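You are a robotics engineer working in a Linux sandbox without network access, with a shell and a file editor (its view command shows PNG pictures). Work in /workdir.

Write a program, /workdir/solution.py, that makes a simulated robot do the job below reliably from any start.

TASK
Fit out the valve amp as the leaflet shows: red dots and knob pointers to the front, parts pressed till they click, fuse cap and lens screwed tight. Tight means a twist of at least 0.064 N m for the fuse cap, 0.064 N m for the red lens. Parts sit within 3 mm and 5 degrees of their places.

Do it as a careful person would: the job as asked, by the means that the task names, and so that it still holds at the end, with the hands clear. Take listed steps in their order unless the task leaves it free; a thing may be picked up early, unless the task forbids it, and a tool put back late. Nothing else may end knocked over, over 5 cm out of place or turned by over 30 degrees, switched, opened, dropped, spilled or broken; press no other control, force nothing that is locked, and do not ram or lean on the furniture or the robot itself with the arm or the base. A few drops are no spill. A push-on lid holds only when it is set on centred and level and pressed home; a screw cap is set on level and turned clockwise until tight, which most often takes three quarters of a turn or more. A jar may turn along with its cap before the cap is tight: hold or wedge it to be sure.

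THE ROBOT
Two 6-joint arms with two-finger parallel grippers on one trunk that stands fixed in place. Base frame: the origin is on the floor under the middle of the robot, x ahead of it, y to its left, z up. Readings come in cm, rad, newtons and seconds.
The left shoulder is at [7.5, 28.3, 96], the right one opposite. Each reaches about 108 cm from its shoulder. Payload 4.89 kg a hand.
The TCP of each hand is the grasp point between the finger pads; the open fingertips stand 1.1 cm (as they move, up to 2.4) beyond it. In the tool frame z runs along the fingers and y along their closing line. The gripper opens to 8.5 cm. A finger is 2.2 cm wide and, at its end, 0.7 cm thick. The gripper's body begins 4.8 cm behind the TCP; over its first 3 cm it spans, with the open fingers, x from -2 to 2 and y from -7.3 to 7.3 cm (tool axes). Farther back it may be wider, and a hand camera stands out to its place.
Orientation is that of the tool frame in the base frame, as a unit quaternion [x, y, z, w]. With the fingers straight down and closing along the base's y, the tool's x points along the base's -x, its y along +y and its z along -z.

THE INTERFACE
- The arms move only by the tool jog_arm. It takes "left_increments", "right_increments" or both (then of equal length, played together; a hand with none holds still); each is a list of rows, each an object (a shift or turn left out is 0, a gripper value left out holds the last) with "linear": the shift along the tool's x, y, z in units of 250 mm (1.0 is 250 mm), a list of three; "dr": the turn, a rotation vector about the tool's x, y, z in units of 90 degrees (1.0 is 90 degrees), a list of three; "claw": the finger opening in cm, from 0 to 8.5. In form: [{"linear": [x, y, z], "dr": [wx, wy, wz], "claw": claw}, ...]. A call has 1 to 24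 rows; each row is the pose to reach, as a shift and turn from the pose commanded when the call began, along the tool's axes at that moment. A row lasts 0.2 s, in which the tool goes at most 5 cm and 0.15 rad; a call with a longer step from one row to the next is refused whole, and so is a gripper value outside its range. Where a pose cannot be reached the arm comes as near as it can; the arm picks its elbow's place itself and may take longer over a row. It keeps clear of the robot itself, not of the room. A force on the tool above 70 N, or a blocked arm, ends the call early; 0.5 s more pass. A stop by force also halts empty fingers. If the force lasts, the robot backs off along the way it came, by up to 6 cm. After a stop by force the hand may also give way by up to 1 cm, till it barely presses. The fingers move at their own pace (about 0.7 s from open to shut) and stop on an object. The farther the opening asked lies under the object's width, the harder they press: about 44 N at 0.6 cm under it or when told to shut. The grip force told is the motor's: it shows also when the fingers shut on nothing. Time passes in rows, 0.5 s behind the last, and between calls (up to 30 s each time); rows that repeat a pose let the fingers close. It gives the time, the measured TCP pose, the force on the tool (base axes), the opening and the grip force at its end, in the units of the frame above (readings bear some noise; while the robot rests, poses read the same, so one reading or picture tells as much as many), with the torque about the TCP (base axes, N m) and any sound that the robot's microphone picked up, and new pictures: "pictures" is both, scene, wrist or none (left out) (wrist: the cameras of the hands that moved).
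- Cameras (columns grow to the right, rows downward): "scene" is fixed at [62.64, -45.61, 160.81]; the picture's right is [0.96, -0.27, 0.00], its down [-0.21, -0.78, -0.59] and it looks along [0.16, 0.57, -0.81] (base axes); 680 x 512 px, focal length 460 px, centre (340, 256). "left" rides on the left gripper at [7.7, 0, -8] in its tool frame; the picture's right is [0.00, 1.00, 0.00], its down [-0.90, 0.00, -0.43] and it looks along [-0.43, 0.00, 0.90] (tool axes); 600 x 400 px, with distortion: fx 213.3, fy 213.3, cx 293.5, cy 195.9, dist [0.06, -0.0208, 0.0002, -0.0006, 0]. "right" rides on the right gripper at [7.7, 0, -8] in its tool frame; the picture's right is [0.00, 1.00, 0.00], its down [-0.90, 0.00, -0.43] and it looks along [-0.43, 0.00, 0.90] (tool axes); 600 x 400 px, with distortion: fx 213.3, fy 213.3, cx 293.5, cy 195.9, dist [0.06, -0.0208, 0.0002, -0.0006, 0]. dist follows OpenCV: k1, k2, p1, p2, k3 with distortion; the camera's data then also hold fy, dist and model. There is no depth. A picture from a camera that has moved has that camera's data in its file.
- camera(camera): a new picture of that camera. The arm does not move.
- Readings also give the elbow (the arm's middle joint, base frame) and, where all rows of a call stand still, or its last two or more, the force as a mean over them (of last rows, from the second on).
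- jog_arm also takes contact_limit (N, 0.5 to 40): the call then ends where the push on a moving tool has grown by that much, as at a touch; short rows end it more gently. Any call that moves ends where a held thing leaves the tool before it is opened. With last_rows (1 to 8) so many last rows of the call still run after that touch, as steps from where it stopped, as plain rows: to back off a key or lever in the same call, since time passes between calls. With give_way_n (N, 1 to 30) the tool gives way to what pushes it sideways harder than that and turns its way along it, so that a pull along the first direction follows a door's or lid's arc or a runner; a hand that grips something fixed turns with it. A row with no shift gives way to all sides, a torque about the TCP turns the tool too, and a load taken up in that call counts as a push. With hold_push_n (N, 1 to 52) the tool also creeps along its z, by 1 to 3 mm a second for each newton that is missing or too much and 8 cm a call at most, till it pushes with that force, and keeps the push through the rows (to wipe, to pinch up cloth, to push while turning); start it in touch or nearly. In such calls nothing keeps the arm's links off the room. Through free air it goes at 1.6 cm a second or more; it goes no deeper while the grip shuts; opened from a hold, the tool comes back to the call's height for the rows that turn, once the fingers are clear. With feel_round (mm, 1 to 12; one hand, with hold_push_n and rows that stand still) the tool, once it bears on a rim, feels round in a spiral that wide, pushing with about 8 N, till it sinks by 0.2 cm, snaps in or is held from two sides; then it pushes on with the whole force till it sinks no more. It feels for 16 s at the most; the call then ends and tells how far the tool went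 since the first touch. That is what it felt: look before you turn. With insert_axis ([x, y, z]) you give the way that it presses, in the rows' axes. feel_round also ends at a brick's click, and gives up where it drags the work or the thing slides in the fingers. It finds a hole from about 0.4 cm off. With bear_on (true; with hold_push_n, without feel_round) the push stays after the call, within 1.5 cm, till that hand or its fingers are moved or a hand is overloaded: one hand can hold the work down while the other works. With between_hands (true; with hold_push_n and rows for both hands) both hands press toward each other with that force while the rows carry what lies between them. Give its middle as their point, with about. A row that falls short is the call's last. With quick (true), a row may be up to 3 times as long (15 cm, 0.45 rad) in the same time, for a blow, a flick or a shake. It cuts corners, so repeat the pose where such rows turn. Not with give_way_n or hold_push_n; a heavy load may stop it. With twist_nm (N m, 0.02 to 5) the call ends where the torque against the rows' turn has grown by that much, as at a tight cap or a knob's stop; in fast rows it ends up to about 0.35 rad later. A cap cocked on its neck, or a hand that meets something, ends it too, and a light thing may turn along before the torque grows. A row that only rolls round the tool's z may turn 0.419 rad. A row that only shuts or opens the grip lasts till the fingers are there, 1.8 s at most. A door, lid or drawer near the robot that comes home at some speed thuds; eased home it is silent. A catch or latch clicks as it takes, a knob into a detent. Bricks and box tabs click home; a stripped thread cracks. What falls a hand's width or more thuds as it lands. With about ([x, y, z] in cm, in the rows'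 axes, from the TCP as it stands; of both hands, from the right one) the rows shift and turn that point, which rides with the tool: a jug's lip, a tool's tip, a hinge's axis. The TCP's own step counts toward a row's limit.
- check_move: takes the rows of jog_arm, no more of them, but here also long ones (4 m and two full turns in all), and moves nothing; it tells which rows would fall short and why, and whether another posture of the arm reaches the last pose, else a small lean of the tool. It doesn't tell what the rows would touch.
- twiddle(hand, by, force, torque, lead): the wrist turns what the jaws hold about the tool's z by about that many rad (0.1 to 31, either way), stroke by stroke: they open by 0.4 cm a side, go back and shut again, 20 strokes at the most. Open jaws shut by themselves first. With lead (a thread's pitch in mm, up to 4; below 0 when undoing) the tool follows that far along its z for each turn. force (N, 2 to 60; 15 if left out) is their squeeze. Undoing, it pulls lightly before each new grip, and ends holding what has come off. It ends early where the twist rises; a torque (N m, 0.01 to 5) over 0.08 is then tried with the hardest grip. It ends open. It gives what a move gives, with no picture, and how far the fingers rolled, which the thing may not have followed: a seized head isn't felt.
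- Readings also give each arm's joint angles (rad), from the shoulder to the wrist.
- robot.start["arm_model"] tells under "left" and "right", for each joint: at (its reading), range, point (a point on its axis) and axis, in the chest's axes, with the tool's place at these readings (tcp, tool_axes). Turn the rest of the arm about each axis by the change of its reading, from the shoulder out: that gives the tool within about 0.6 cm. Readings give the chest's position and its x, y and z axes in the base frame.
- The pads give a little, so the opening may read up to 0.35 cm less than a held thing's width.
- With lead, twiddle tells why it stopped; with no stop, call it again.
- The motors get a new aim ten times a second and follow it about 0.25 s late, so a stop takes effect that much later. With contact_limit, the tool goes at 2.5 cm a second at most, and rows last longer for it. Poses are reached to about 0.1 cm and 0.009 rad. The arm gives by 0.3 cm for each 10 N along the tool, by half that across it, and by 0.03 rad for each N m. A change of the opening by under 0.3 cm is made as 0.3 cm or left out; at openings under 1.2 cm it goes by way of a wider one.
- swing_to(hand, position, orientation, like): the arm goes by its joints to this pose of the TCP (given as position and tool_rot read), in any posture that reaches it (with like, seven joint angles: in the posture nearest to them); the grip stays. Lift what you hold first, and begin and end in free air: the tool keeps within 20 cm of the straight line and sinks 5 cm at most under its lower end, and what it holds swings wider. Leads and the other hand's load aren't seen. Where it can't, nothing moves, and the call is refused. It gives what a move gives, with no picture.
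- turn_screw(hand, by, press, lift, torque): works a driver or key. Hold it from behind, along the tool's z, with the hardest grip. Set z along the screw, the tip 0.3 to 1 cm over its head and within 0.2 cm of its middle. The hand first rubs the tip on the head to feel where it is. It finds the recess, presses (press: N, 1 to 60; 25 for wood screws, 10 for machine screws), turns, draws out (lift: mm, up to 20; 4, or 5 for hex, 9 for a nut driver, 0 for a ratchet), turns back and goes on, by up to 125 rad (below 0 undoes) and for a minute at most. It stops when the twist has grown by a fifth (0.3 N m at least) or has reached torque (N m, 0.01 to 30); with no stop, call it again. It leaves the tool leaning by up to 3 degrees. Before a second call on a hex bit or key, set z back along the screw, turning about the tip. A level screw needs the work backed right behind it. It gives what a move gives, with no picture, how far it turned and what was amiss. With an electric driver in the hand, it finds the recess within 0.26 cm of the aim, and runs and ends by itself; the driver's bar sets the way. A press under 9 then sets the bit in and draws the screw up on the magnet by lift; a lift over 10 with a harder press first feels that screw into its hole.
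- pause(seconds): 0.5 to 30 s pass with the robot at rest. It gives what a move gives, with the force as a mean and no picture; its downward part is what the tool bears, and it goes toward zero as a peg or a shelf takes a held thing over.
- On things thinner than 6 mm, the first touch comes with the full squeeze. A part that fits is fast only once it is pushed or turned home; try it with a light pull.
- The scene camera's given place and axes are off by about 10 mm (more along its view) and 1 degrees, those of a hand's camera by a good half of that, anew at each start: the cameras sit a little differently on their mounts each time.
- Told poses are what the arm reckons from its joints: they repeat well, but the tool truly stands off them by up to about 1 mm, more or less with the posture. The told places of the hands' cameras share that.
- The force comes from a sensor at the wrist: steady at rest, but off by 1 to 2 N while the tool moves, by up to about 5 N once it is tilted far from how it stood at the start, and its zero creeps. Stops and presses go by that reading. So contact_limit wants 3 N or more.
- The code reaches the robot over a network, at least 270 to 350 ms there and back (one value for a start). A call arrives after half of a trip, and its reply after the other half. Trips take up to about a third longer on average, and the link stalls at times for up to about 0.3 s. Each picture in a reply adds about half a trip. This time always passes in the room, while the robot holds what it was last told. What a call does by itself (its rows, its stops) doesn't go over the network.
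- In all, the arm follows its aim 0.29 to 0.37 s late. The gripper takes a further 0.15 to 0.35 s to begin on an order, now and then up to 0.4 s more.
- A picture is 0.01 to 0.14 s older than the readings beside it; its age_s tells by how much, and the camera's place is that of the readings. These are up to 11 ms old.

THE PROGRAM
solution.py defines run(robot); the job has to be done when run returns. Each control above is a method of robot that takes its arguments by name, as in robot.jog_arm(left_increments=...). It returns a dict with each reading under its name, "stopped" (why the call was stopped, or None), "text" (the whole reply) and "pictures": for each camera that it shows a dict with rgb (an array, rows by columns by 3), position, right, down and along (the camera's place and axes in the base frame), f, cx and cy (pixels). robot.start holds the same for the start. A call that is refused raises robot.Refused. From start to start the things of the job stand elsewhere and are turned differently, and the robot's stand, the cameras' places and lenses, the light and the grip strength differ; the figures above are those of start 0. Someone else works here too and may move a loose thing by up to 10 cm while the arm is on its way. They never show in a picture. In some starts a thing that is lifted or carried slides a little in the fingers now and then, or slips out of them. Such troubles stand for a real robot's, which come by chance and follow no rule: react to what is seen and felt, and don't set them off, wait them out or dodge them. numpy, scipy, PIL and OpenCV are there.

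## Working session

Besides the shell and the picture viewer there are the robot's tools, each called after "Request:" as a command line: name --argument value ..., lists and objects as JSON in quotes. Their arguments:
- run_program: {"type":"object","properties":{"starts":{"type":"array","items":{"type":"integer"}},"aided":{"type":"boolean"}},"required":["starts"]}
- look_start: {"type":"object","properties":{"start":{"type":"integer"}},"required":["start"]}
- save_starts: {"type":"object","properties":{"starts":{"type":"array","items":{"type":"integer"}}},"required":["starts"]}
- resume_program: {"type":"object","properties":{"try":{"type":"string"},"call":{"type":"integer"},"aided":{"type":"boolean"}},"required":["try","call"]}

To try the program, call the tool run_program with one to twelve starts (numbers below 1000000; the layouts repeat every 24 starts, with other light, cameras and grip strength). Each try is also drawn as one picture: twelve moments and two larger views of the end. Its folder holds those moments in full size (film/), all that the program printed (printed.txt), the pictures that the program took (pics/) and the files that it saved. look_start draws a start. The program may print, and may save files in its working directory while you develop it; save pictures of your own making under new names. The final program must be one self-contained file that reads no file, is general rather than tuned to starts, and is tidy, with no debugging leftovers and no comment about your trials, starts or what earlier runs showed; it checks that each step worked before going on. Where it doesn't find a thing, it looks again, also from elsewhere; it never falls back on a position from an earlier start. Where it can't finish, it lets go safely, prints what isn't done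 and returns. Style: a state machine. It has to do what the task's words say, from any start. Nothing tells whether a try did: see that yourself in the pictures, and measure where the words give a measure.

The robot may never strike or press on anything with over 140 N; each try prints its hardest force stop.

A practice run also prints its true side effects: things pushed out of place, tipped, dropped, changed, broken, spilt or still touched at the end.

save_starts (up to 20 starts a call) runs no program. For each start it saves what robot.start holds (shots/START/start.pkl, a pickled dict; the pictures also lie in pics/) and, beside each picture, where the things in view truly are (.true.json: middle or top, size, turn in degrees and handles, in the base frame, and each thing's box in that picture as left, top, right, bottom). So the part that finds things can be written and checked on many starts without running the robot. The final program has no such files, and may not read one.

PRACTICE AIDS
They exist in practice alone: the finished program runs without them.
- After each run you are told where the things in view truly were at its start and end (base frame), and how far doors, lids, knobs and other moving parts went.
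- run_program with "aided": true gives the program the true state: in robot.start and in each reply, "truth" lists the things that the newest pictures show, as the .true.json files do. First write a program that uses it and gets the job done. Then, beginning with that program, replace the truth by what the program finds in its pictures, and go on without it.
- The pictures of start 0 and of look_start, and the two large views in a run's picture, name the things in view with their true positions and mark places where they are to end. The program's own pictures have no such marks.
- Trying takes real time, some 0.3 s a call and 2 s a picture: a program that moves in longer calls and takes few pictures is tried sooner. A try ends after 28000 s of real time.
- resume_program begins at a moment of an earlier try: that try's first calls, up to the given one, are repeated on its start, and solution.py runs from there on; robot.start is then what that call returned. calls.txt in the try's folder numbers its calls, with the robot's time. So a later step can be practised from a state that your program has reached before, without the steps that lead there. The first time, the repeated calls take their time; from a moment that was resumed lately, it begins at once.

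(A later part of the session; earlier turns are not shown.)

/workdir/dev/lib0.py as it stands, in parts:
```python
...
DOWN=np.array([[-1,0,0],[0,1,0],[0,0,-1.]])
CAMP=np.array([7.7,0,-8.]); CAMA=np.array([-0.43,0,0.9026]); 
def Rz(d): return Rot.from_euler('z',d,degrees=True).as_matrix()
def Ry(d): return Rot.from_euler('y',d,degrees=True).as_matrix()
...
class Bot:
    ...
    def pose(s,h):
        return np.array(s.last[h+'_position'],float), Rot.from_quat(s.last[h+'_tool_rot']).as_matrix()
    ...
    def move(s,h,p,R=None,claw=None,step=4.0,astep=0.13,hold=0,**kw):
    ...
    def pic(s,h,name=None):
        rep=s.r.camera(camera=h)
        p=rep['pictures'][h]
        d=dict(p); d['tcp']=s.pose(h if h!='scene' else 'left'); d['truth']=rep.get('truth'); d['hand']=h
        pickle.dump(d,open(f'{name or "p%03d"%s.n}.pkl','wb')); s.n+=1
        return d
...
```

```bash
cd /workdir; ls runs/004_start0 runs/004_start0/*/; cat runs/004_start0/calls.txt | head -20; grep -v "^\[{" runs/004_start0/printed.txt; cat > dev/mont.py <<'E'
import sys,pickle,cv2,numpy as np
# mont.py out cols scale rot files...
out,cols,sc,rot=sys.argv[1],int(sys.argv[2]),float(sys.argv[3]),int(sys.argv[4])
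ims=[]
for f in sys.argv[5:]:
    crop=None
    if ':' in f: f,c=f.split(':'); crop=[int(x) for x in c.split(',')]
    im=pickle.load(open(f,'rb'))['rgb'][:,:,::-1] if f.endswith('pkl') else cv2.imread(f)
    if crop: im=im[crop[1]:crop[3],crop[0]:crop[2]]
    if rot: im=im[::-1,::-1]
    im=cv2.resize(np.ascontiguousarray(im),None,fx=sc,fy=sc,interpolation=cv2.INTER_CUBIC)
    cv2.putText(im,f.split('/')[-1][:-4],(4,16),0,.5,(0,255,255),1)
    ims.append(im)
H=max(i.shape[0] for i in ims);W=max(i.shape[1] for i in ims)
ims=[np.pad(i,((0,H-i.shape[0]),(0,W-i.shape[1]),(0,0))) for i in ims]
while len(ims)%cols: ims.append(np.zeros_like(ims[0]))
cv2.imwrite(out,np.vstack([np.hstack(ims[i:i+cols]) for i in range(0,len(ims),cols)]))
E
R=runs/004_start0; python3 dev/mont.py v/a.png 3 1 1 $R/leaf{0,1,2,5,4,3,6,7,8}.pkl
```

```text
runs/004_start0:
calls.txt
film
film.png
leaf0.pkl
leaf1.pkl
leaf2.pkl
leaf3.pkl
leaf4.pkl
leaf5.pkl
leaf6.pkl
leaf7.pkl
leaf8.pkl
pics
printed.txt
rtop0.pkl
rtop1.pkl
solution.py
top0.pkl
top1.pkl
top2.pkl
top3.pkl
top4.pkl

runs/004_start0/film/:
00_0s.png
01_7s.png
02_7s.png
03_13s.png
04_20s.png
05_27s.png
06_27s.png
07_33s.png
08_38s.png
09_44s.png
10_44s.png
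11_48s.png

runs/004_start0/pics/:
000_left.json
000_left.png
000_right.json
000_right.png
000_scene.json
000_scene.png
005_left.json
005_left.png
007_left.json
007_left.png
009_left.json
009_left.png
011_left.json
011_left.png
014_left.json
014_left.png
016_left.json
016_left.png
018_left.json
018_left.png
021_left.json
021_left.png
023_left.json
023_left.png
027_left.json
027_left.png
029_left.json
029_left.png
031_left.json
031_left.png
034_left.json
034_left.png
036_left.json
036_left.png
040_right.json
040_right.png
043_right.json
043_right.png
1 1.8 s jog_arm
2 3.9 s jog_arm
3 6.6 s jog_arm
4 6.9 s camera
5 8.2 s jog_arm
6 8.5 s camera
7 9.7 s jog_arm
8 10.0 s camera
9 11.3 s jog_arm
10 11.6 s camera
11 12.8 s jog_arm
12 13.1 s camera
13 15.0 s jog_arm
14 15.3 s camera
15 17.1 s jog_arm
16 17.5 s camera
17 19.7 s jog_arm
18 20.0 s camera
19 21.3 s jog_arm
20 21.6 s camera
move err left 5.15 [106.62518831  27.3035997   99.00195974] time: 6.6
left_position: [101.76, 27.19, 100.68]
left_tool_rot: [-0.127, 0.973, 0.025, 0.192]
left_wrist_force: [1.0, 0.7, 0.5]
left_moment: [-0.08, 0.15, -0.02]
left_finger_gap: 8.52
left_grip_force: 0.0
left_joint angles: [0.044, 1.26, 0.0, 0.042, 1.674, 1.684, 0.281]
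left_elbow: [46.4, 39.61, 109
move err left 14.27 [109.83518831  15.2735997   99.00195974] time: 8.2
left_position: [101.87, 27.0, 100.64]
left_tool_rot: [-0.127, 0.973, 0.024, 0.194]
left_wrist_force: [0.6, 0.4, 0.4]
left_moment: [-0.05, 0.1, -0.01]
left_finger_gap: 8.52
left_grip_force: 0.0
left_joint angles: [0.045, 1.272, 0.0, 0.019, 1.67, 1.684, 0.284]
left_elbow: [46.5, 39.51, 108.5
move err left 26.0 [113.04518831   3.2435997   99.00195974] time: 9.7
left_position: [101.88, 26.67, 100.53]
left_tool_rot: [-0.128, 0.972, 0.024, 0.195]
left_wrist_force: [1.5, -0.1, 0.3]
left_moment: [0.02, 0.22, 0.05]
left_finger_gap: 8.52
left_grip_force: 0.1
left_joint angles: [0.049, 1.274, 0.0, 0.019, 1.672, 1.686, 0.288]
left_elbow: [46.61, 39.3, 108
move err left 26.05 [109.07618831   2.1365997   91.98195974] time: 11.3
left_position: [102.01, 25.85, 100.14]
left_tool_rot: [-0.127, 0.972, 0.023, 0.198]
left_wrist_force: [1.2, 0.7, 0.7]
left_moment: [-0.08, 0.18, -0.01]
left_finger_gap: 8.52
left_grip_force: 0.1
left_joint angles: [0.058, 1.267, 0.0, 0.047, 1.7, 1.688, 0.297]
left_elbow: [46.39, 39.01, 10
move err left 13.6 [105.86618831  14.1665997   91.98195974] time: 12.8
left_position: [102.09, 24.9, 99.43]
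left_tool_rot: [-0.127, 0.971, 0.023, 0.199]
left_wrist_force: [1.1, 0.3, 0.8]
left_moment: [-0.05, 0.19, 0.01]
left_finger_gap: 8.52
left_grip_force: 0.1
left_joint angles: [0.068, 1.29, 0.0, 0.019, 1.696, 1.691, 0.305]
left_elbow: [46.71, 38.5, 107.8
move err left 11.88 [103.26563858   0.53938087  87.50976471] time: 21.3
left_position: [100.18, 12.01, 87.48]
left_tool_rot: [-0.129, 0.973, 0.023, 0.188]
left_wrist_force: [0.6, 0.4, 0.4]
left_moment: [-0.05, 0.1, -0.02]
left_finger_gap: 8.52
left_grip_force: 0.1
left_joint angles: [0.213, 1.41, 0.0, 0.063, 1.815, 1.74, 0.449]
left_elbow: [46.9, 32.4, 102.79
move err left 0.64 [83.41593    22.         91.49462679] time: 26.8
left_position: [83.08, 21.9, 92.03]
left_tool_rot: [-0.004, 0.98, 0.0, -0.199]
left_wrist_force: [-0.4, 1.0, -1.7]
left_moment: [-0.13, 0.05, 0.02]
left_finger_gap: 8.52
left_grip_force: 0.1
left_joint angles: [0.077, 1.278, 0.0, 0.037, 0.915, 1.538, 0.079]
left_elbow: [46.49, 38.21, 108.
move err left 11.05 [83.41593    10.         91.49462679] time: 28.4
left_position: [82.88, 21.03, 91.86]
left_tool_rot: [-0.005, 0.98, 0.0, -0.2]
left_wrist_force: [-1.1, 0.5, -2.6]
left_moment: [-0.08, 0.0, 0.0]
left_finger_gap: 8.52
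left_grip_force: 0.1
left_joint angles: [0.086, 1.283, 0.0, 0.033, 0.913, 1.536, 0.089]
left_elbow: [46.51, 37.82, 108.1]

move err left 22.06 [83.41593    -2.         91.49462679] time: 29.9
left_position: [82.75, 20.05, 91.84]
left_tool_rot: [-0.005, 0.98, 0.0, -0.199]
left_wrist_force: [-0.9, 0.7, -1.4]
left_moment: [-0.1, -0.03, 0.01]
left_finger_gap: 8.52
left_grip_force: 0.0
left_joint angles: [0.098, 1.288, 0.0, 0.019, 0.911, 1.531, 0.099]
left_elbow: [46.6, 37.29, 107.
move err right 3.07 [ 83.39941238 -14.          91.49455858] time: 42.0
left_position: [55.06, 39.85, 109.98]
left_tool_rot: [-0.003, 1.0, 0.002, 0.0]
left_wrist_force: [-0.1, 0.0, -1.0]
left_moment: [0.0, -0.02, -0.02]
left_finger_gap: 8.52
left_grip_force: 0.0
left_joint angles: [-0.23, -0.04, 0.0, 1.723, 1.682, 1.576, -0.223]
left_elbow: [4.5, 40.9, 138.49
```

View /workdir/v/a.png

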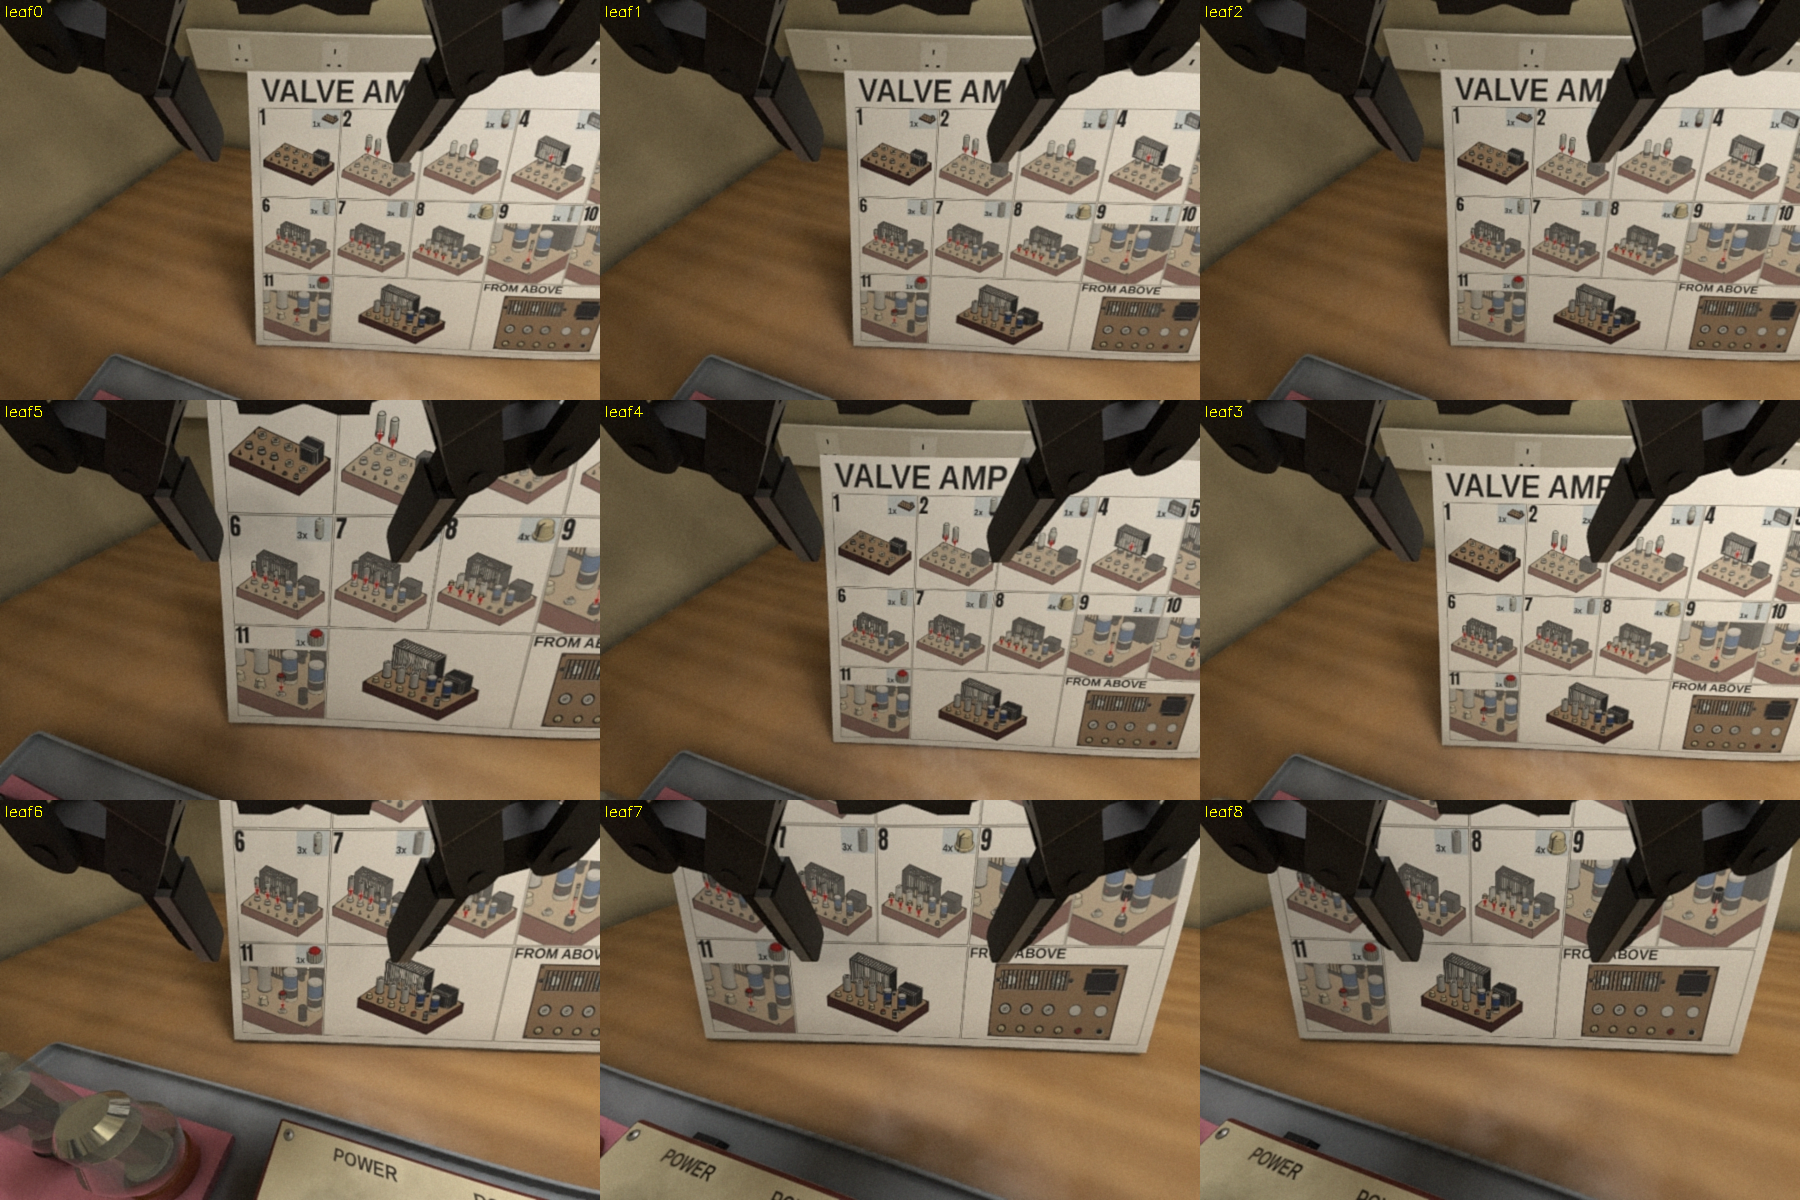

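```bash
cd /workdir; R=runs/004_start0; python3 dev/mont.py v/a.png 2 1.6 1 $R/top{0,3,4}.pkl $R/rtop{0,1}.pkl; python3 - <<'E'
import pickle,glob
s={}
for f in sorted(glob.glob('runs/004_start0/*.pkl')):
    d=pickle.load(open(f,'rb'))
    for t in d['truth'] or []:
        s[(t['name'],tuple(t['centre']))]=t
for k in sorted(s): print(s[k])
E
```

```text
{'name': 'black power valve', 'centre': [88.5, 37.0, 79.2], 'size': [3.2, 3.2, 9.0], 'yaw': -120.0, 'tilt': 0, 'foot_top_z': [74.7, 83.7]}
{'name': 'black power valve', 'centre': [88.5, 43.5, 79.2], 'size': [3.2, 3.2, 9.0], 'yaw': -65.0, 'tilt': 0, 'foot_top_z': [74.7, 83.7]}
{'name': 'brown rectifier valve', 'centre': [88.5, 30.5, 79.2], 'size': [3.6, 3.6, 9.0], 'yaw': -75.0, 'tilt': 0, 'foot_top_z': [74.7, 83.7]}
{'name': 'can capacitor', 'centre': [74.7, 53.2, 75.6], 'size': [3.2, 3.2, 7.0], 'yaw': 179.0, 'tilt': 90, 'foot_top_z': [73.7, 77.5]}
{'name': 'can capacitor', 'centre': [80.3, 53.3, 75.6], 'size': [3.2, 3.2, 7.0], 'yaw': 176.0, 'tilt': 90, 'foot_top_z': [74.0, 77.2]}
{'name': 'cream knob', 'centre': [78.8, -11.5, 75.3], 'size': [2.0, 2.0, 1.7], 'yaw': -40.0, 'tilt': 0, 'foot_top_z': [74.5, 76.2]}
{'name': 'cream knob', 'centre': [84.3, -22.3, 75.3], 'size': [2.0, 2.0, 1.7], 'yaw': -105.0, 'tilt': 0, 'foot_top_z': [74.5, 76.2]}
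{'name': 'cream knob', 'centre': [84.3, -16.9, 75.3], 'size': [2.0, 2.0, 1.7], 'yaw': -130.0, 'tilt': 0, 'foot_top_z': [74.5, 76.2]}
{'name': 'cream knob', 'centre': [84.3, -11.5, 75.3], 'size': [2.0, 2.0, 1.7], 'yaw': -60.0, 'tilt': 0, 'foot_top_z': [74.5, 76.2]}
{'name': 'fuse cap', 'centre': [78.5, -16.9, 75.6], 'size': [1.9, 1.9, 2.3], 'yaw': -90.0, 'tilt': 0, 'foot_top_z': [74.5, 76.8]}
{'name': 'mains fuse', 'centre': [73.0, -12.5, 76.1], 'size': [0.6, 0.6, 3.2], 'yaw': -90.0, 'tilt': 0, 'foot_top_z': [74.5, 77.7]}
{'name': 'small valve', 'centre': [73.5, 31.0, 77.5], 'size': [2.1, 2.1, 5.5], 'yaw': -60.0, 'tilt': 0, 'foot_top_z': [74.8, 80.3]}
{'name': 'small valve', 'centre': [73.5, 37.0, 77.5], 'size': [2.1, 2.1, 5.5], 'yaw': -115.0, 'tilt': 0, 'foot_top_z': [74.8, 80.3]}
{'name': 'small valve', 'centre': [73.5, 43.0, 77.5], 'size': [2.1, 2.1, 5.5], 'yaw': -70.0, 'tilt': 0, 'foot_top_z': [74.8, 80.3]}
{'name': 'valve shield', 'centre': [70.9, -16.1, 77.4], 'size': [2.9, 2.9, 5.8], 'yaw': 87.0, 'tilt': 0, 'foot_top_z': [74.5, 80.3]}
{'name': 'valve shield', 'centre': [87.9, -10.7, 75.9], 'size': [2.9, 2.9, 5.8], 'yaw': 165.0, 'tilt': 90, 'foot_top_z': [74.1, 77.7]}
{'name': 'valve shield', 'centre': [98.8, -16.1, 75.4], 'size': [2.9, 2.9, 5.8], 'yaw': 30.0, 'tilt': 90, 'foot_top_z': [74.0, 76.9]}
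```

View /workdir/v/a.png

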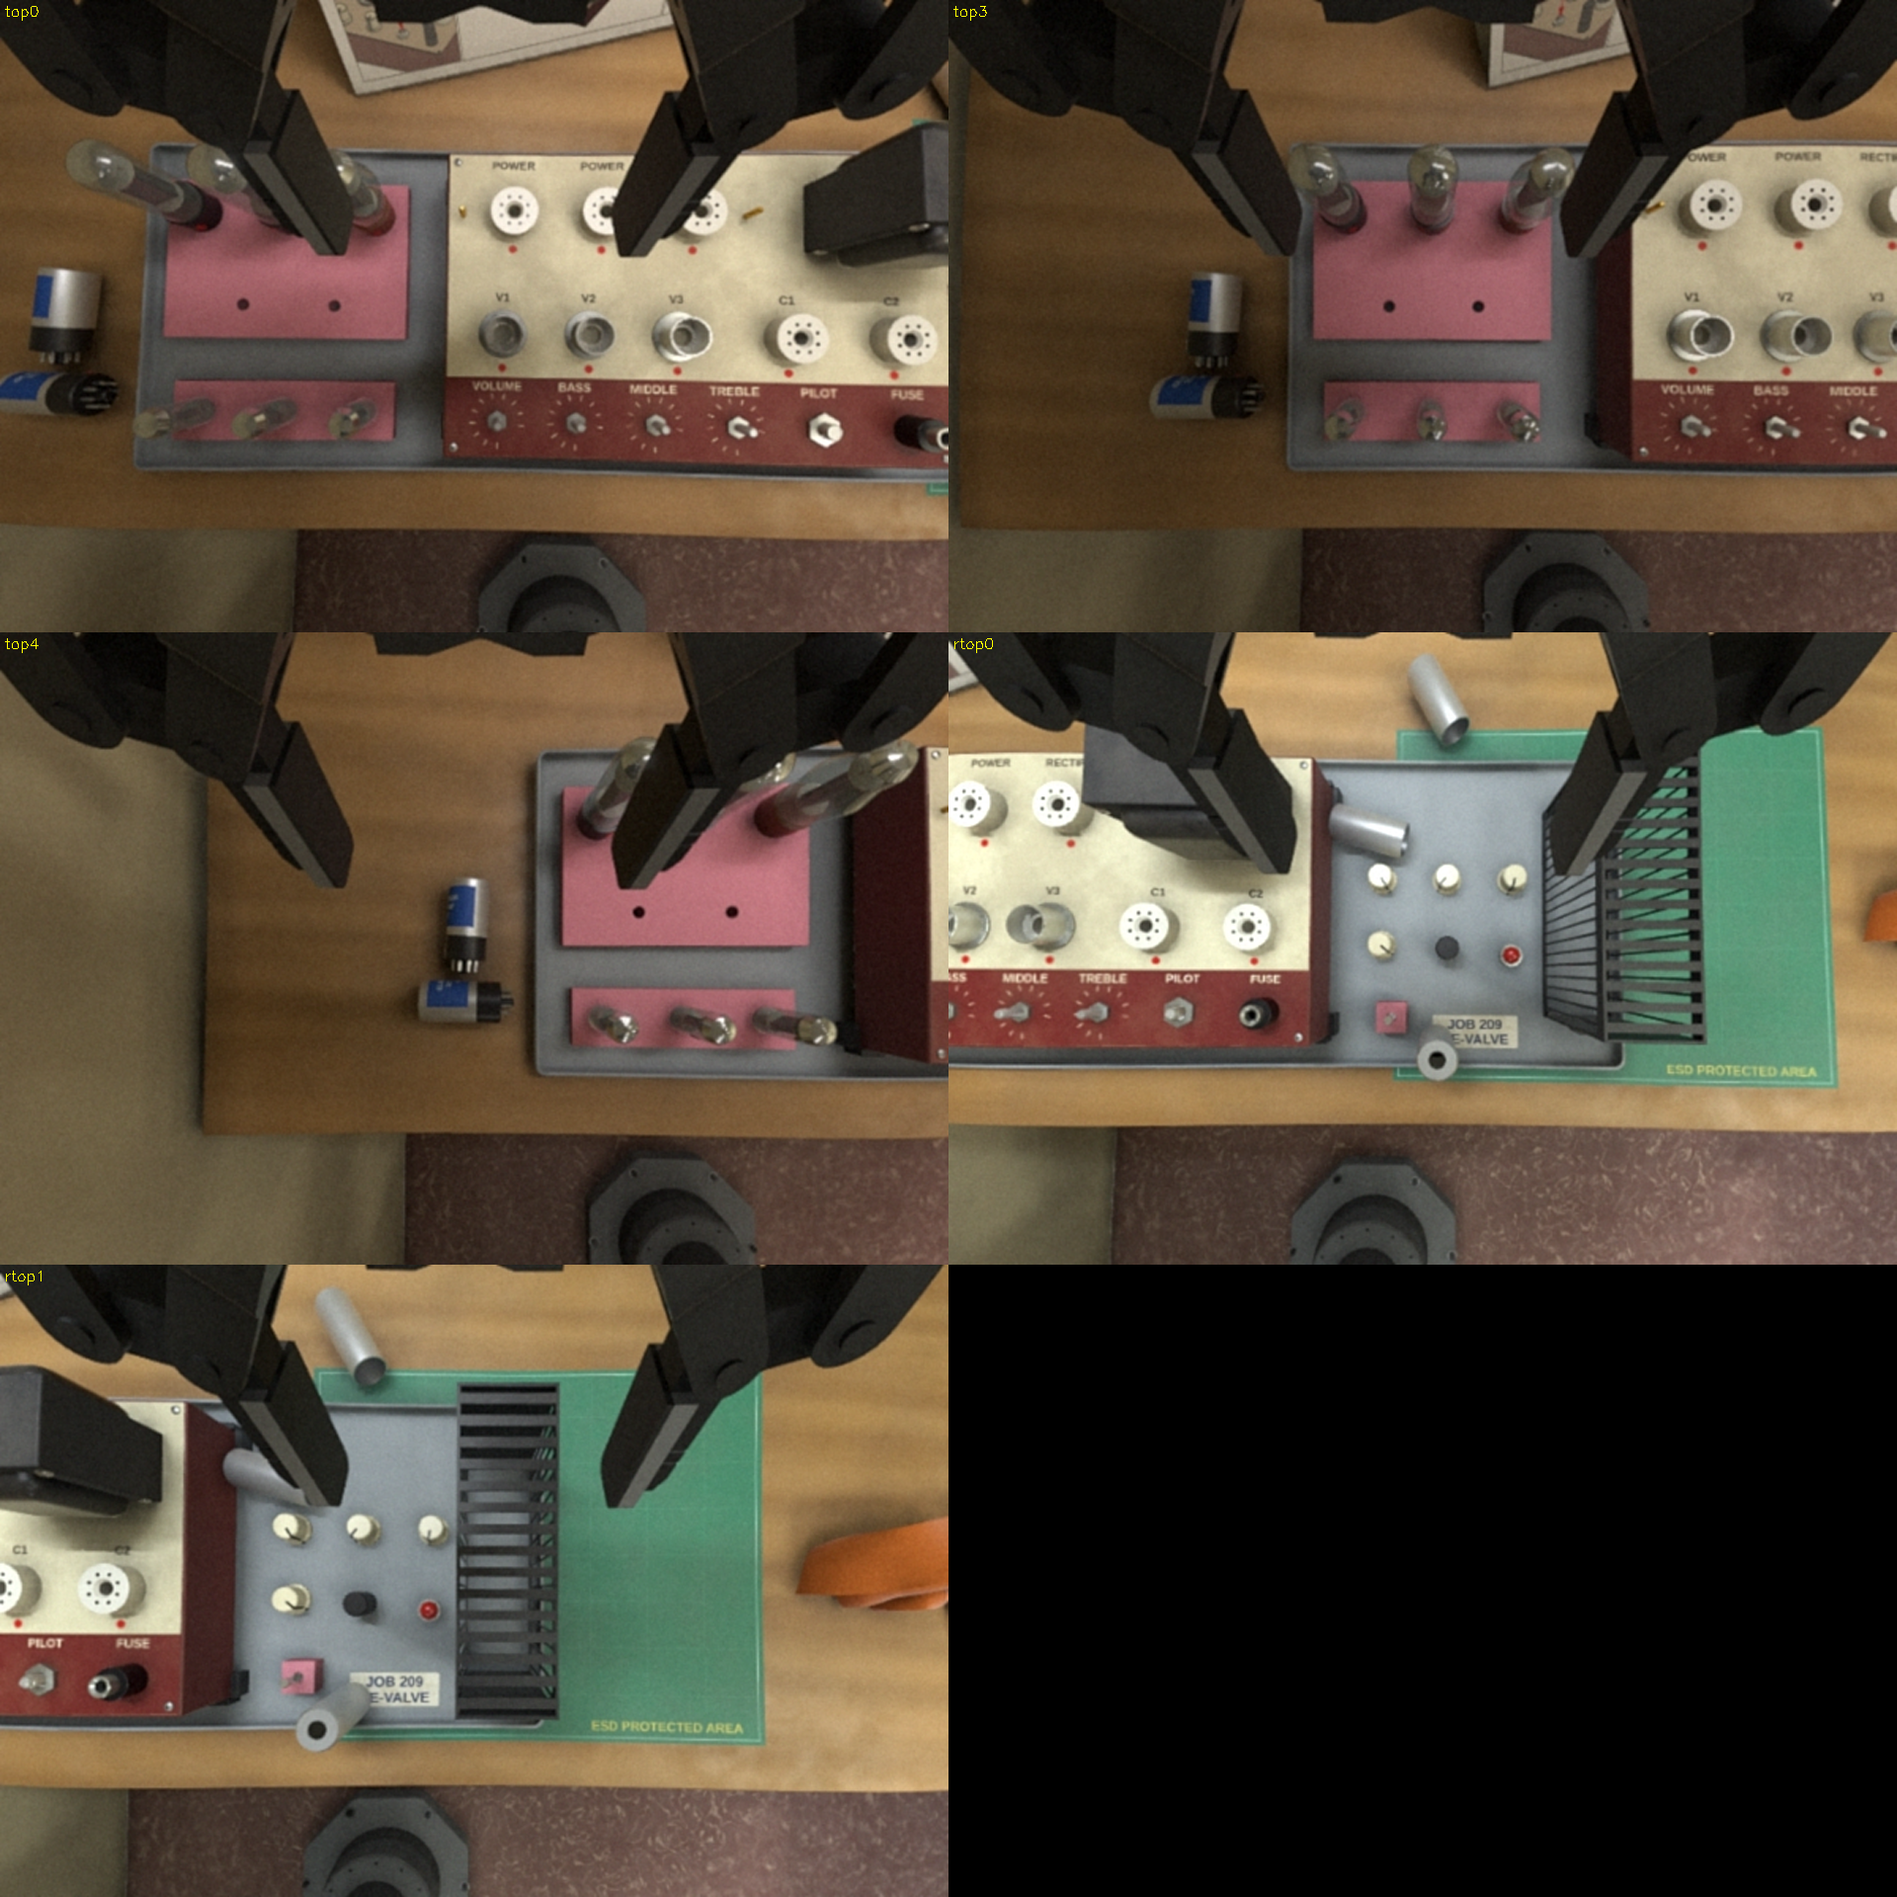

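View /workdir/runs/004_start0/film.png

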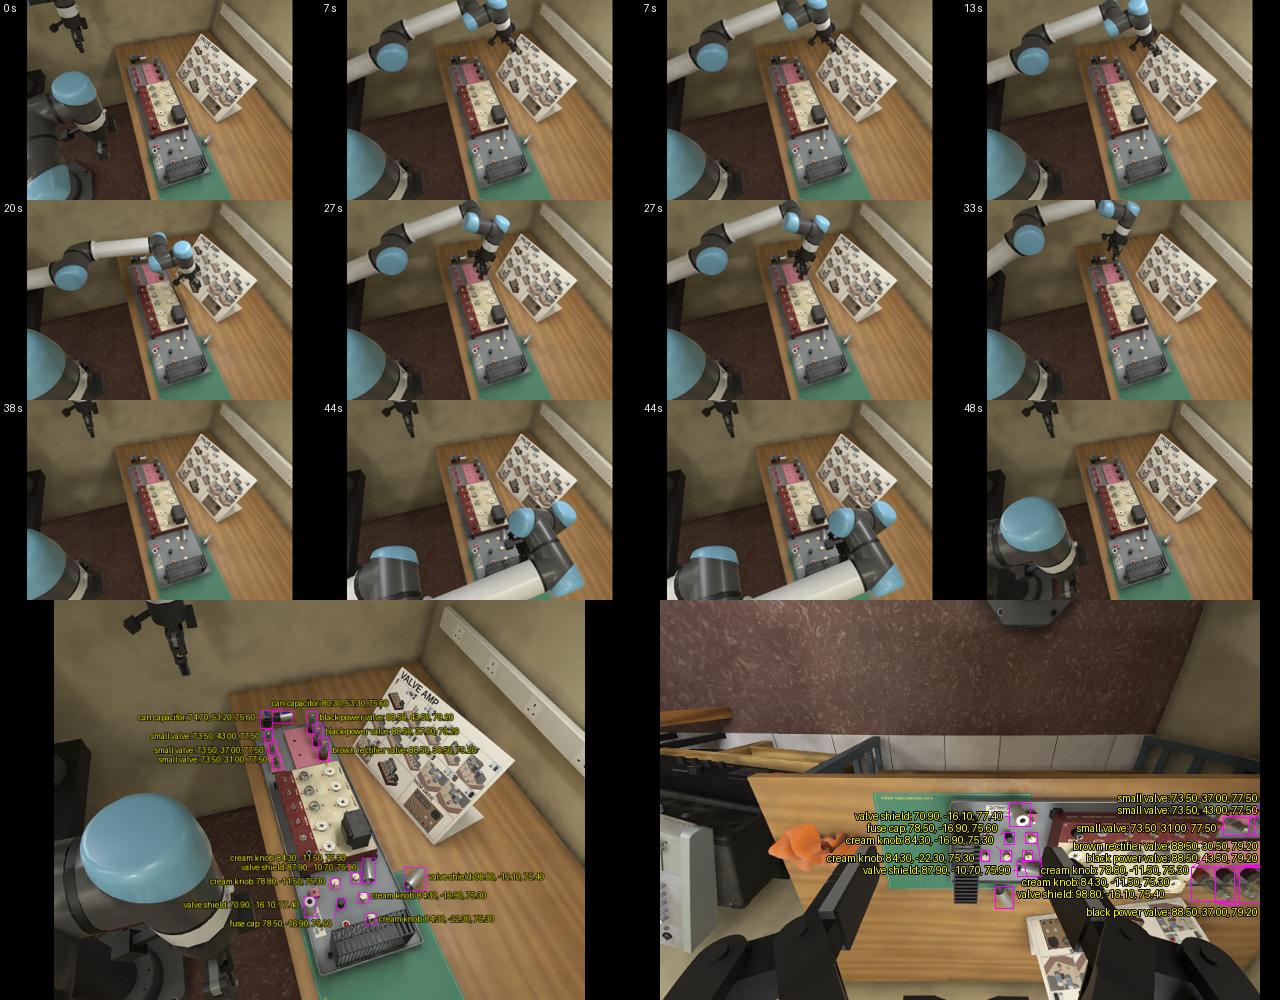

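```bash
cd /workdir; cat >> dev/lib0.py <<'E'
def ik(h,p,R):
    sg=1 if h=='left' else -1
    P=np.array(p,float)-24.2*R[:,2]-np.array([6,42*sg,96.])
    r=math.hypot(P[0],P[1])
    if r<14: return None
    phi=math.atan2(P[1],P[0])+sg*math.asin(13.4/r)
    u=np.array([math.cos(phi),math.sin(phi),0]); n=np.array([-u[1],u[0],0]); z=np.array([0,0,1.])
    w=np.cross(R[:,2],n); 
    if np.linalg.norm(w)<0.1: return None
    w/=np.linalg.norm(w)
    pitch=math.atan2(-w[2],w@u)
    W=P-10*w; a,b=W@u,W[2]; D=math.hypot(a,b)
    c=(D*D-42.5**2-39.2**2)/(2*42.5*39.2)
    q4=math.acos(max(-1,min(1,c)))
    q2=math.atan2(a,b)-math.atan2(39.2*math.sin(q4),42.5+39.2*math.cos(q4))
    q6=math.acos(-sg*R[:,2]@n)
    q7=sg*math.atan2(np.cross(-w,R[:,0])@(-R[:,2]),-w@R[:,0])
    return np.array([-sg*phi,q2,0,q4,q2+q4-pitch,q6,q7]),81.7-D
E
python3 - <<'E'
exec(open('dev/lib0.py').read())
import re
for s in (0,1,16,17):
    d=pickle.load(open(f'shots/{s}/start.pkl','rb'))
    for h in('left','right'):
        print(np.round(ik(h,d[h+'_position'],Rot.from_quat(d[h+'_tool_rot']).as_matrix())[0],3),d[h+'_joint angles'])
print(ik('left',[100.18, 12.01, 87.48],Rot.from_quat([-0.129, 0.973, 0.023, 0.188]).as_matrix()),[0.213, 1.41, 0.0, 0.063, 1.815, 1.74, 0.449])
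E
python3 dev/mont.py v/a.png 3 3 0 shots/0/pics/000_scene.png:40,0,200,150 shots/0/pics/000_scene.png:70,270,250,420 shots/13/pics/000_scene.png:140,130,290,250 shots/14/pics/000_scene.png:160,30,300,170 shots/17/pics/000_scene.png:70,80,230,220 shots/15/pics/000_scene.png:20,160,200,310
```

```text
[-0.111 -0.16   0.     1.894  1.735  1.571 -0.111] [-0.112, -0.161, 0.0, 1.895, 1.735, 1.571, -0.112]
[0.229 0.091 0.    1.747 1.84  1.571 0.229] [0.229, 0.093, 0.0, 1.745, 1.838, 1.571, 0.229]
[-0.282  0.097  0.     1.617  1.714  1.571 -0.282] [-0.283, 0.096, 0.0, 1.618, 1.714, 1.571, -0.283]
[0.249 0.358 0.    1.468 1.826 1.571 0.249] [0.25, 0.358, 0.0, 1.466, 1.824, 1.571, 0.25]
[0.561 0.45  0.    1.274 1.724 1.571 0.561] [0.56, 0.45, 0.0, 1.272, 1.723, 1.571, 0.56]
[-1.561  0.134  0.     1.692  1.825  1.571 -1.561] [-1.562, 0.134, 0.0, 1.691, 1.826, 1.571, -1.562]
[-0.027  0.098  0.     1.784  1.884  1.573 -0.029] [-0.028, 0.098, 0.0, 1.784, 1.883, 1.573, -0.03]
[-0.738 -0.314  0.     1.841  1.528  1.572 -0.738] [-0.738, -0.314, 0.0, 1.841, 1.527, 1.571, -0.738]
(array([0.21359191, 1.40105704, 0.        , 0.08306753, 1.82783437,
       1.73915157, 0.44792576]), 0.07034331756156575) [0.213, 1.41, 0.0, 0.063, 1.815, 1.74, 0.449]
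```

View /workdir/v/a.png

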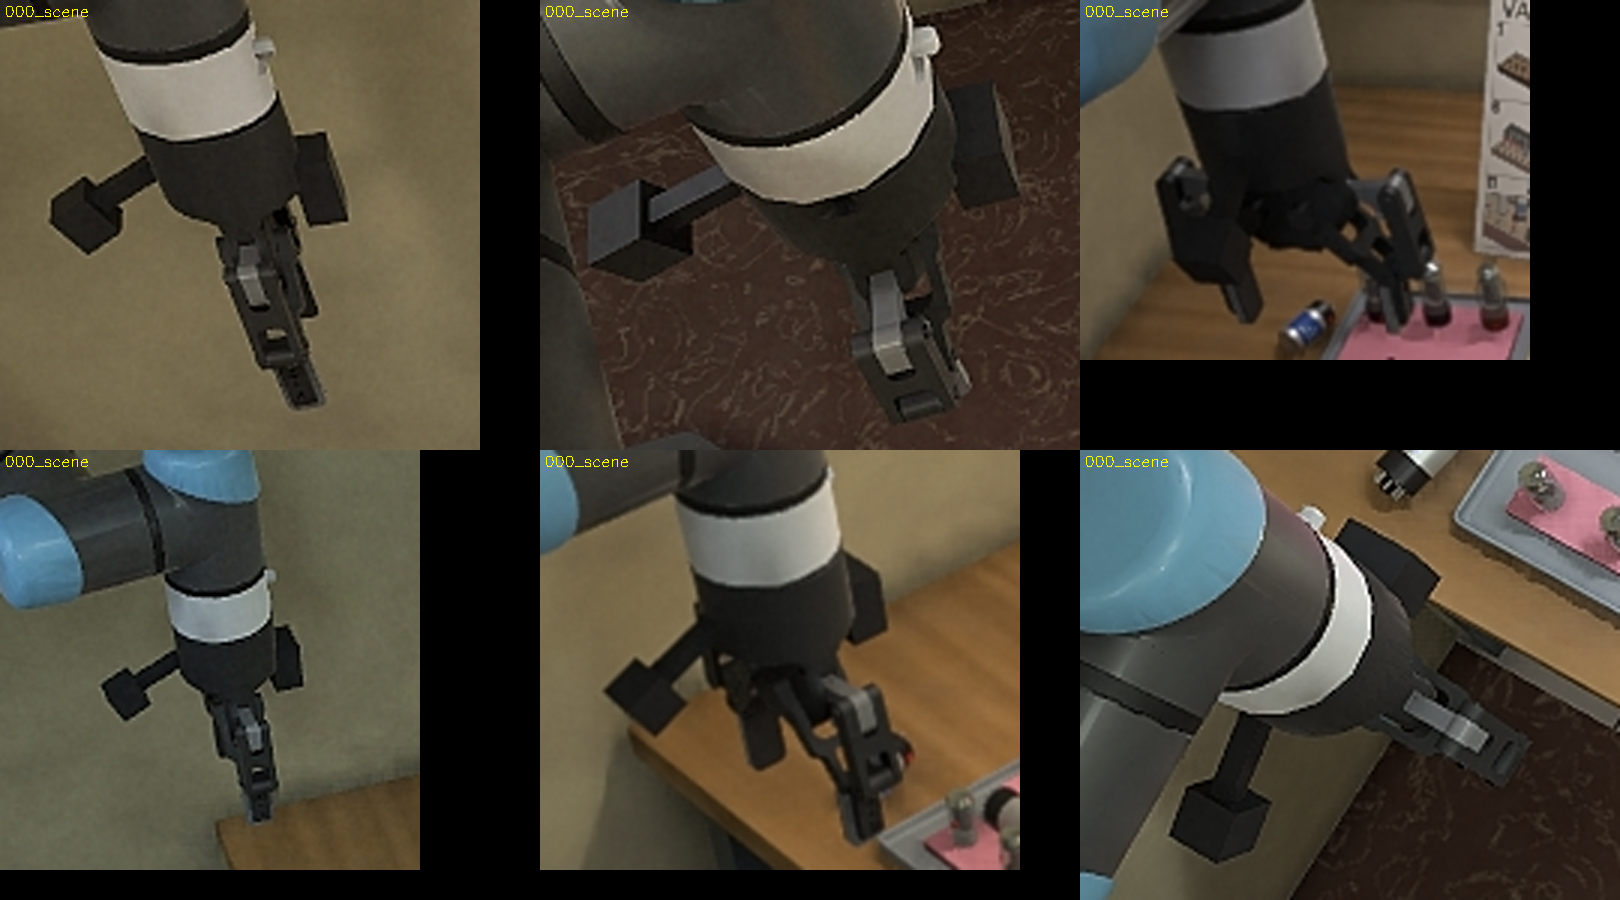

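```bash
cd /workdir; cat > dev/e2.py <<'E'
def views():
    V=[]
    # hand, name, target, yaw, tilt(+ = camera more vertical), dist
    for i,(x,y,yaw,tilt,dist) in enumerate([(81,14,0,0,21),(81,14,50,0,21),(81,14,-50,0,21),(80,14,-90,0,20),(80,10,90,0,21),(78,14,0,15,20),(80,12,0,-20,20),(80,3,-20,0,20),(76,17,0,0,15),(76,8,0,0,15),(85,18,0,0,15),(76,18,0,-30,15),(75,9,0,-30,15)]):
        V.append(('left',f'La{i}',[x,y,80],yaw,tilt,dist))
    V+= [('left','bigv0',[88.5,37,77],0,-25,17),('left','bigv1',[88.5,41,77],0,-10,19),('left','sv0',[73.5,37,77],0,-25,14.5),('left','sv1',[73.5,37,77],0,10,16),('left','sv2',[73.5,40,77],-50,-20,15),('left','cap0',[77,53,75.5],0,0,15),('left','cap1',[77,53,75.5],70,-10,15),('left','cap2',[77,53,75.5],-70,0,15)]
    for i,(x,y,yaw,tilt,dist) in enumerate([(80,4,0,0,22),(80,4,50,0,22),(78,2,-50,0,22),(78,4,90,0,21),(76,4,-85,0,20),(76,2,0,15,20),(80,8,20,-20,21),(74,-3,0,0,14.5),(74,-3,0,-30,14.5)]):
        V.append(('right',f'Ra{i}',[x,y,80],yaw,tilt,dist))
    V+= [('right','kn0',[81,-15,75.5],0,0,19),('right','kn1',[80,-16,75.5],0,15,19),('right','kn2',[76,-14,75.5],0,-20,19),('right','sh0',[88,-13,76],0,0,21),('right','sh1',[98,-16,76],0,-10,17),('right','cage0',[80,-27,80],0,0,22),('right','cage1',[80,-28,78],90,-20,20),('right','cage2',[71,-27,78],0,-35,16)]
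    return V
def run(robot):
    b=Bot(robot)
    b.move('right',[50,-40,112],DOWN)
    b.move('left',[70,25,105],DOWN)
    cur='left'
    for h,name,t,yaw,tilt,dist in views():
        if h!=cur:
            b.move('left',[50,42,112],DOWN); b.move('right',[70,-10,105],DOWN); cur=h
        R=Rz(yaw)@Ry(tilt)@DOWN
        p=np.array(t)-R@CAMA*dist-R@CAMP
        r=ik(h,p,R)
        if r is None or r[1]<0.2: print('skip',name); continue
        p0,R0=b.pose(h)
        b.move(h,[p0[0]-2,p0[1],max(p0[2],91)],R0)
        b.move(h,[p[0]-2,p[1],max(p[2],91)],R)
        b.move(h,p,R,hold=2)
        b.pic(h,name)
    p0,R0=b.pose('right'); b.move('right',p0+[-5,0,15])
    b.move('right',[55,-30,110],DOWN)
E
cat dev/lib0.py dev/e2.py > solution.py; python3 - <<'E'
exec(open('solution.py').read())
for h,name,t,yaw,tilt,dist in views():
    R=Rz(yaw)@Ry(tilt)@DOWN
    p=np.array(t)-R@CAMA*dist-R@CAMP
    r=ik(h,p,R); print(name,np.round(p,1),np.round(p+R@CAMP,1),round(r[1],1),np.round(r[0][6],2))
E
```

```text
La0 [79.7 14.  91. ] [72. 14. 99.] 11.4 0.19
La1 [80.1 13.  91. ] [75.2  7.1 99. ] 10.6 1.08
La2 [80.1 15.  91. ] [75.2 20.9 99. ] 11.3 -0.69
La3 [80.  14.9 90.1] [80.  22.6 98.1] 11.6 -1.39
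La4 [80.   8.7 91. ] [80.  1. 99.] 9.1 1.83
La5 [79.7 14.  89.9] [74.4 14.  99.7] 5.1 0.17
La6 [75.7 12.  89.1] [65.7 12.  94. ] 22.7 0.24
La7 [79.2  3.3 90.1] [71.9  5.9 98.1] 7.7 -0.03
La8 [77.2 17.  85.5] [69.6 17.  93.5] 15.9 0.16
La9 [77.2  8.  85.5] [69.6  8.  93.5] 12.5 0.27
La10 [86.2 18.  85.5] [78.6 18.  93.5] 7.7 0.13
La11 [74.3 18.  85.4] [63.6 18.  88.5] 30.5 0.16
La12 [73.3  9.  85.4] [62.6  9.  88.5] 27.3 0.29
bigv0 [85.7 37.  83.8] [75.4 37.  87.8] 22.1 -0.11
bigv1 [86.4 41.  85.9] [77.5 41.  92.5] 15.4 -0.16
sv0 [72.7 37.  82.2] [62.3 37.  86.2] 35.5 -0.14
sv1 [75.4 37.  83.2] [69.2 37.  92.4] 17.7 -0.11
sv2 [73.  40.6 82.6] [66.6 48.2 87.5] 30.5 -1.15
cap0 [78.2 53.  81. ] [70.6 53.  89. ] 19.2 -0.34
cap1 [77.1 53.3 81.2] [74.  44.8 87.7] 22.4 0.92
cap2 [77.4 51.8 81. ] [74.8 59.1 89. ] 20.2 -1.55
Ra0 [78.2  4.  91.9] [70.5  4.  99.9] 4.5 0.41
Ra1 [78.9  2.7 91.9] [73.9 -3.2 99.9] 4.6 -0.48
Ra2 [76.9  3.3 91.9] [71.9  9.2 99.9] 5.9 1.28
Ra3 [78.   2.7 91. ] [78. -5. 99.] 5.6 -1.17
Ra4 [75.9  4.9 90.1] [75.3 12.6 98.1] 6.3 1.91
Ra5 [77.7  2.  89.9] [72.4  2.  99.7] 0.4 0.35
Ra6 [75.3  6.3 89.8] [65.9  2.9 94.7] 14.5 0.1
Ra7 [75.5 -3.  85.1] [67.8 -3.  93.1] 11.9 0.34
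Ra8 [72.7 -3.  85.1] [62.1 -3.  88.2] 24.5 0.37
kn0 [ 80.5 -15.   84.6] [ 72.8 -15.   92.6] 12.4 0.18
kn1 [ 81.9 -16.   84.5] [ 76.5 -16.   94.2] 4.9 0.15
kn2 [ 72.4 -14.   83.9] [ 62.5 -14.   88.8] 27.5 0.23
sh0 [ 86.7 -13.   87. ] [ 79. -13.  95.] 5.5 0.19
sh1 [ 97.1 -16.   83.3] [ 88.1 -16.   89.8] 1.3 0.14
cage0 [ 78.2 -27.   91.9] [ 70.5 -27.   99.9] 16.0 0.02
cage1 [ 80.  -32.3  87.1] [ 80.  -42.3  92. ] 17.2 -1.74
cage2 [ 68.  -27.   83.7] [ 57.1 -27.   85.9] 41.3 0.03
```

```bash
cd /workdir; sed -i "s/\[88.5,37,77\],0,-25,17/[88.5,37,77],0,-25,20/; s/\[71,-27,78\],0,-35,16/[71,-27,78],0,-35,19/" dev/e2.py; cat dev/lib0.py dev/e2.py > solution.py
```

```text
(no output)
```

Request:
run_program --starts '[0]' --aided true

```text
start 0: the program ran to its end; ended at 244 s after 159 calls; force stops 0; side effects: none; picture: runs/005_start0/film.png
truly, at the start (base frame, cm): mains fuse middle [73.0, -12.5, 76.1], turned -90.0 degrees; black power valve middle [88.5, 43.5, 79.2], turned -65.0 degrees; black power valve middle [88.5, 37.0, 79.2], turned -120.0 degrees; brown rectifier valve middle [88.5, 30.5, 79.2], turned -75.0 degrees; can capacitor middle [80.3, 53.3, 75.6], turned 176.0 degrees; can capacitor middle [74.7, 53.2, 75.6], turned 179.0 degrees; small valve middle [73.5, 43.0, 77.5], turned -70.0 degrees; valve shield middle [70.9, -16.1, 77.4], turned 87.0 degrees; small valve middle [73.5, 37.0, 77.5], turned -115.0 degrees; valve shield middle [98.8, -16.1, 75.4], turned 30.0 degrees; small valve middle [73.5, 31.0, 77.5], turned -60.0 degrees; valve shield middle [87.9, -10.7, 75.9], turned 165.0 degrees; cream knob middle [84.3, -11.5, 75.3], turned -60.0 degrees; cream knob middle [84.3, -16.9, 75.3], turned -130.0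 degrees; cream knob middle [84.3, -22.3, 75.3], turned -105.0 degrees; cream knob middle [78.8, -11.5, 75.3], turned -40.0 degrees
truly, at the end (base frame, cm): black power valve middle [88.5, 43.5, 79.2], turned -65.0 degrees; black power valve middle [88.5, 37.0, 79.2], turned -120.0 degrees; brown rectifier valve middle [88.5, 30.5, 79.2], turned -75.0 degrees; can capacitor middle [80.3, 53.3, 75.6], turned 176.0 degrees; can capacitor middle [74.7, 53.2, 75.6], turned 179.0 degrees; small valve middle [73.5, 43.0, 77.5], turned -70.0 degrees; valve shield middle [70.9, -16.1, 77.4], turned 87.0 degrees; small valve middle [73.5, 37.0, 77.5], turned -115.0 degrees; valve shield middle [98.8, -16.1, 75.4], turned 30.0 degrees; small valve middle [73.5, 31.0, 77.5], turned -60.0 degrees; valve shield middle [87.9, -10.7, 75.9], turned 165.0 degrees; cream knob middle [84.3, -11.5, 75.3], turned -60.0 degrees; cream knob middle [84.3, -16.9, 75.3], turned -130.0 degrees; cream knob middle [84.3, -22.3, 75.3], turned -105.0 degrees; cream knob middle [78.8, -11.5, 75.3], turned -40.0 degrees; fuse cap middle [78.5, -16.9, 75.6], turned -90.0 degrees
```

```bash
cd /workdir; R=$(ls -d runs/*_start0 | tail -1); echo $R; cat $R/printed.txt | head -30; python3 dev/mont.py v/a.png 3 1.1 1 $R/La{0,1,3,8,9,10,11,12}.pkl $R/Ra8.pkl
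```

```text
runs/005_start0
```

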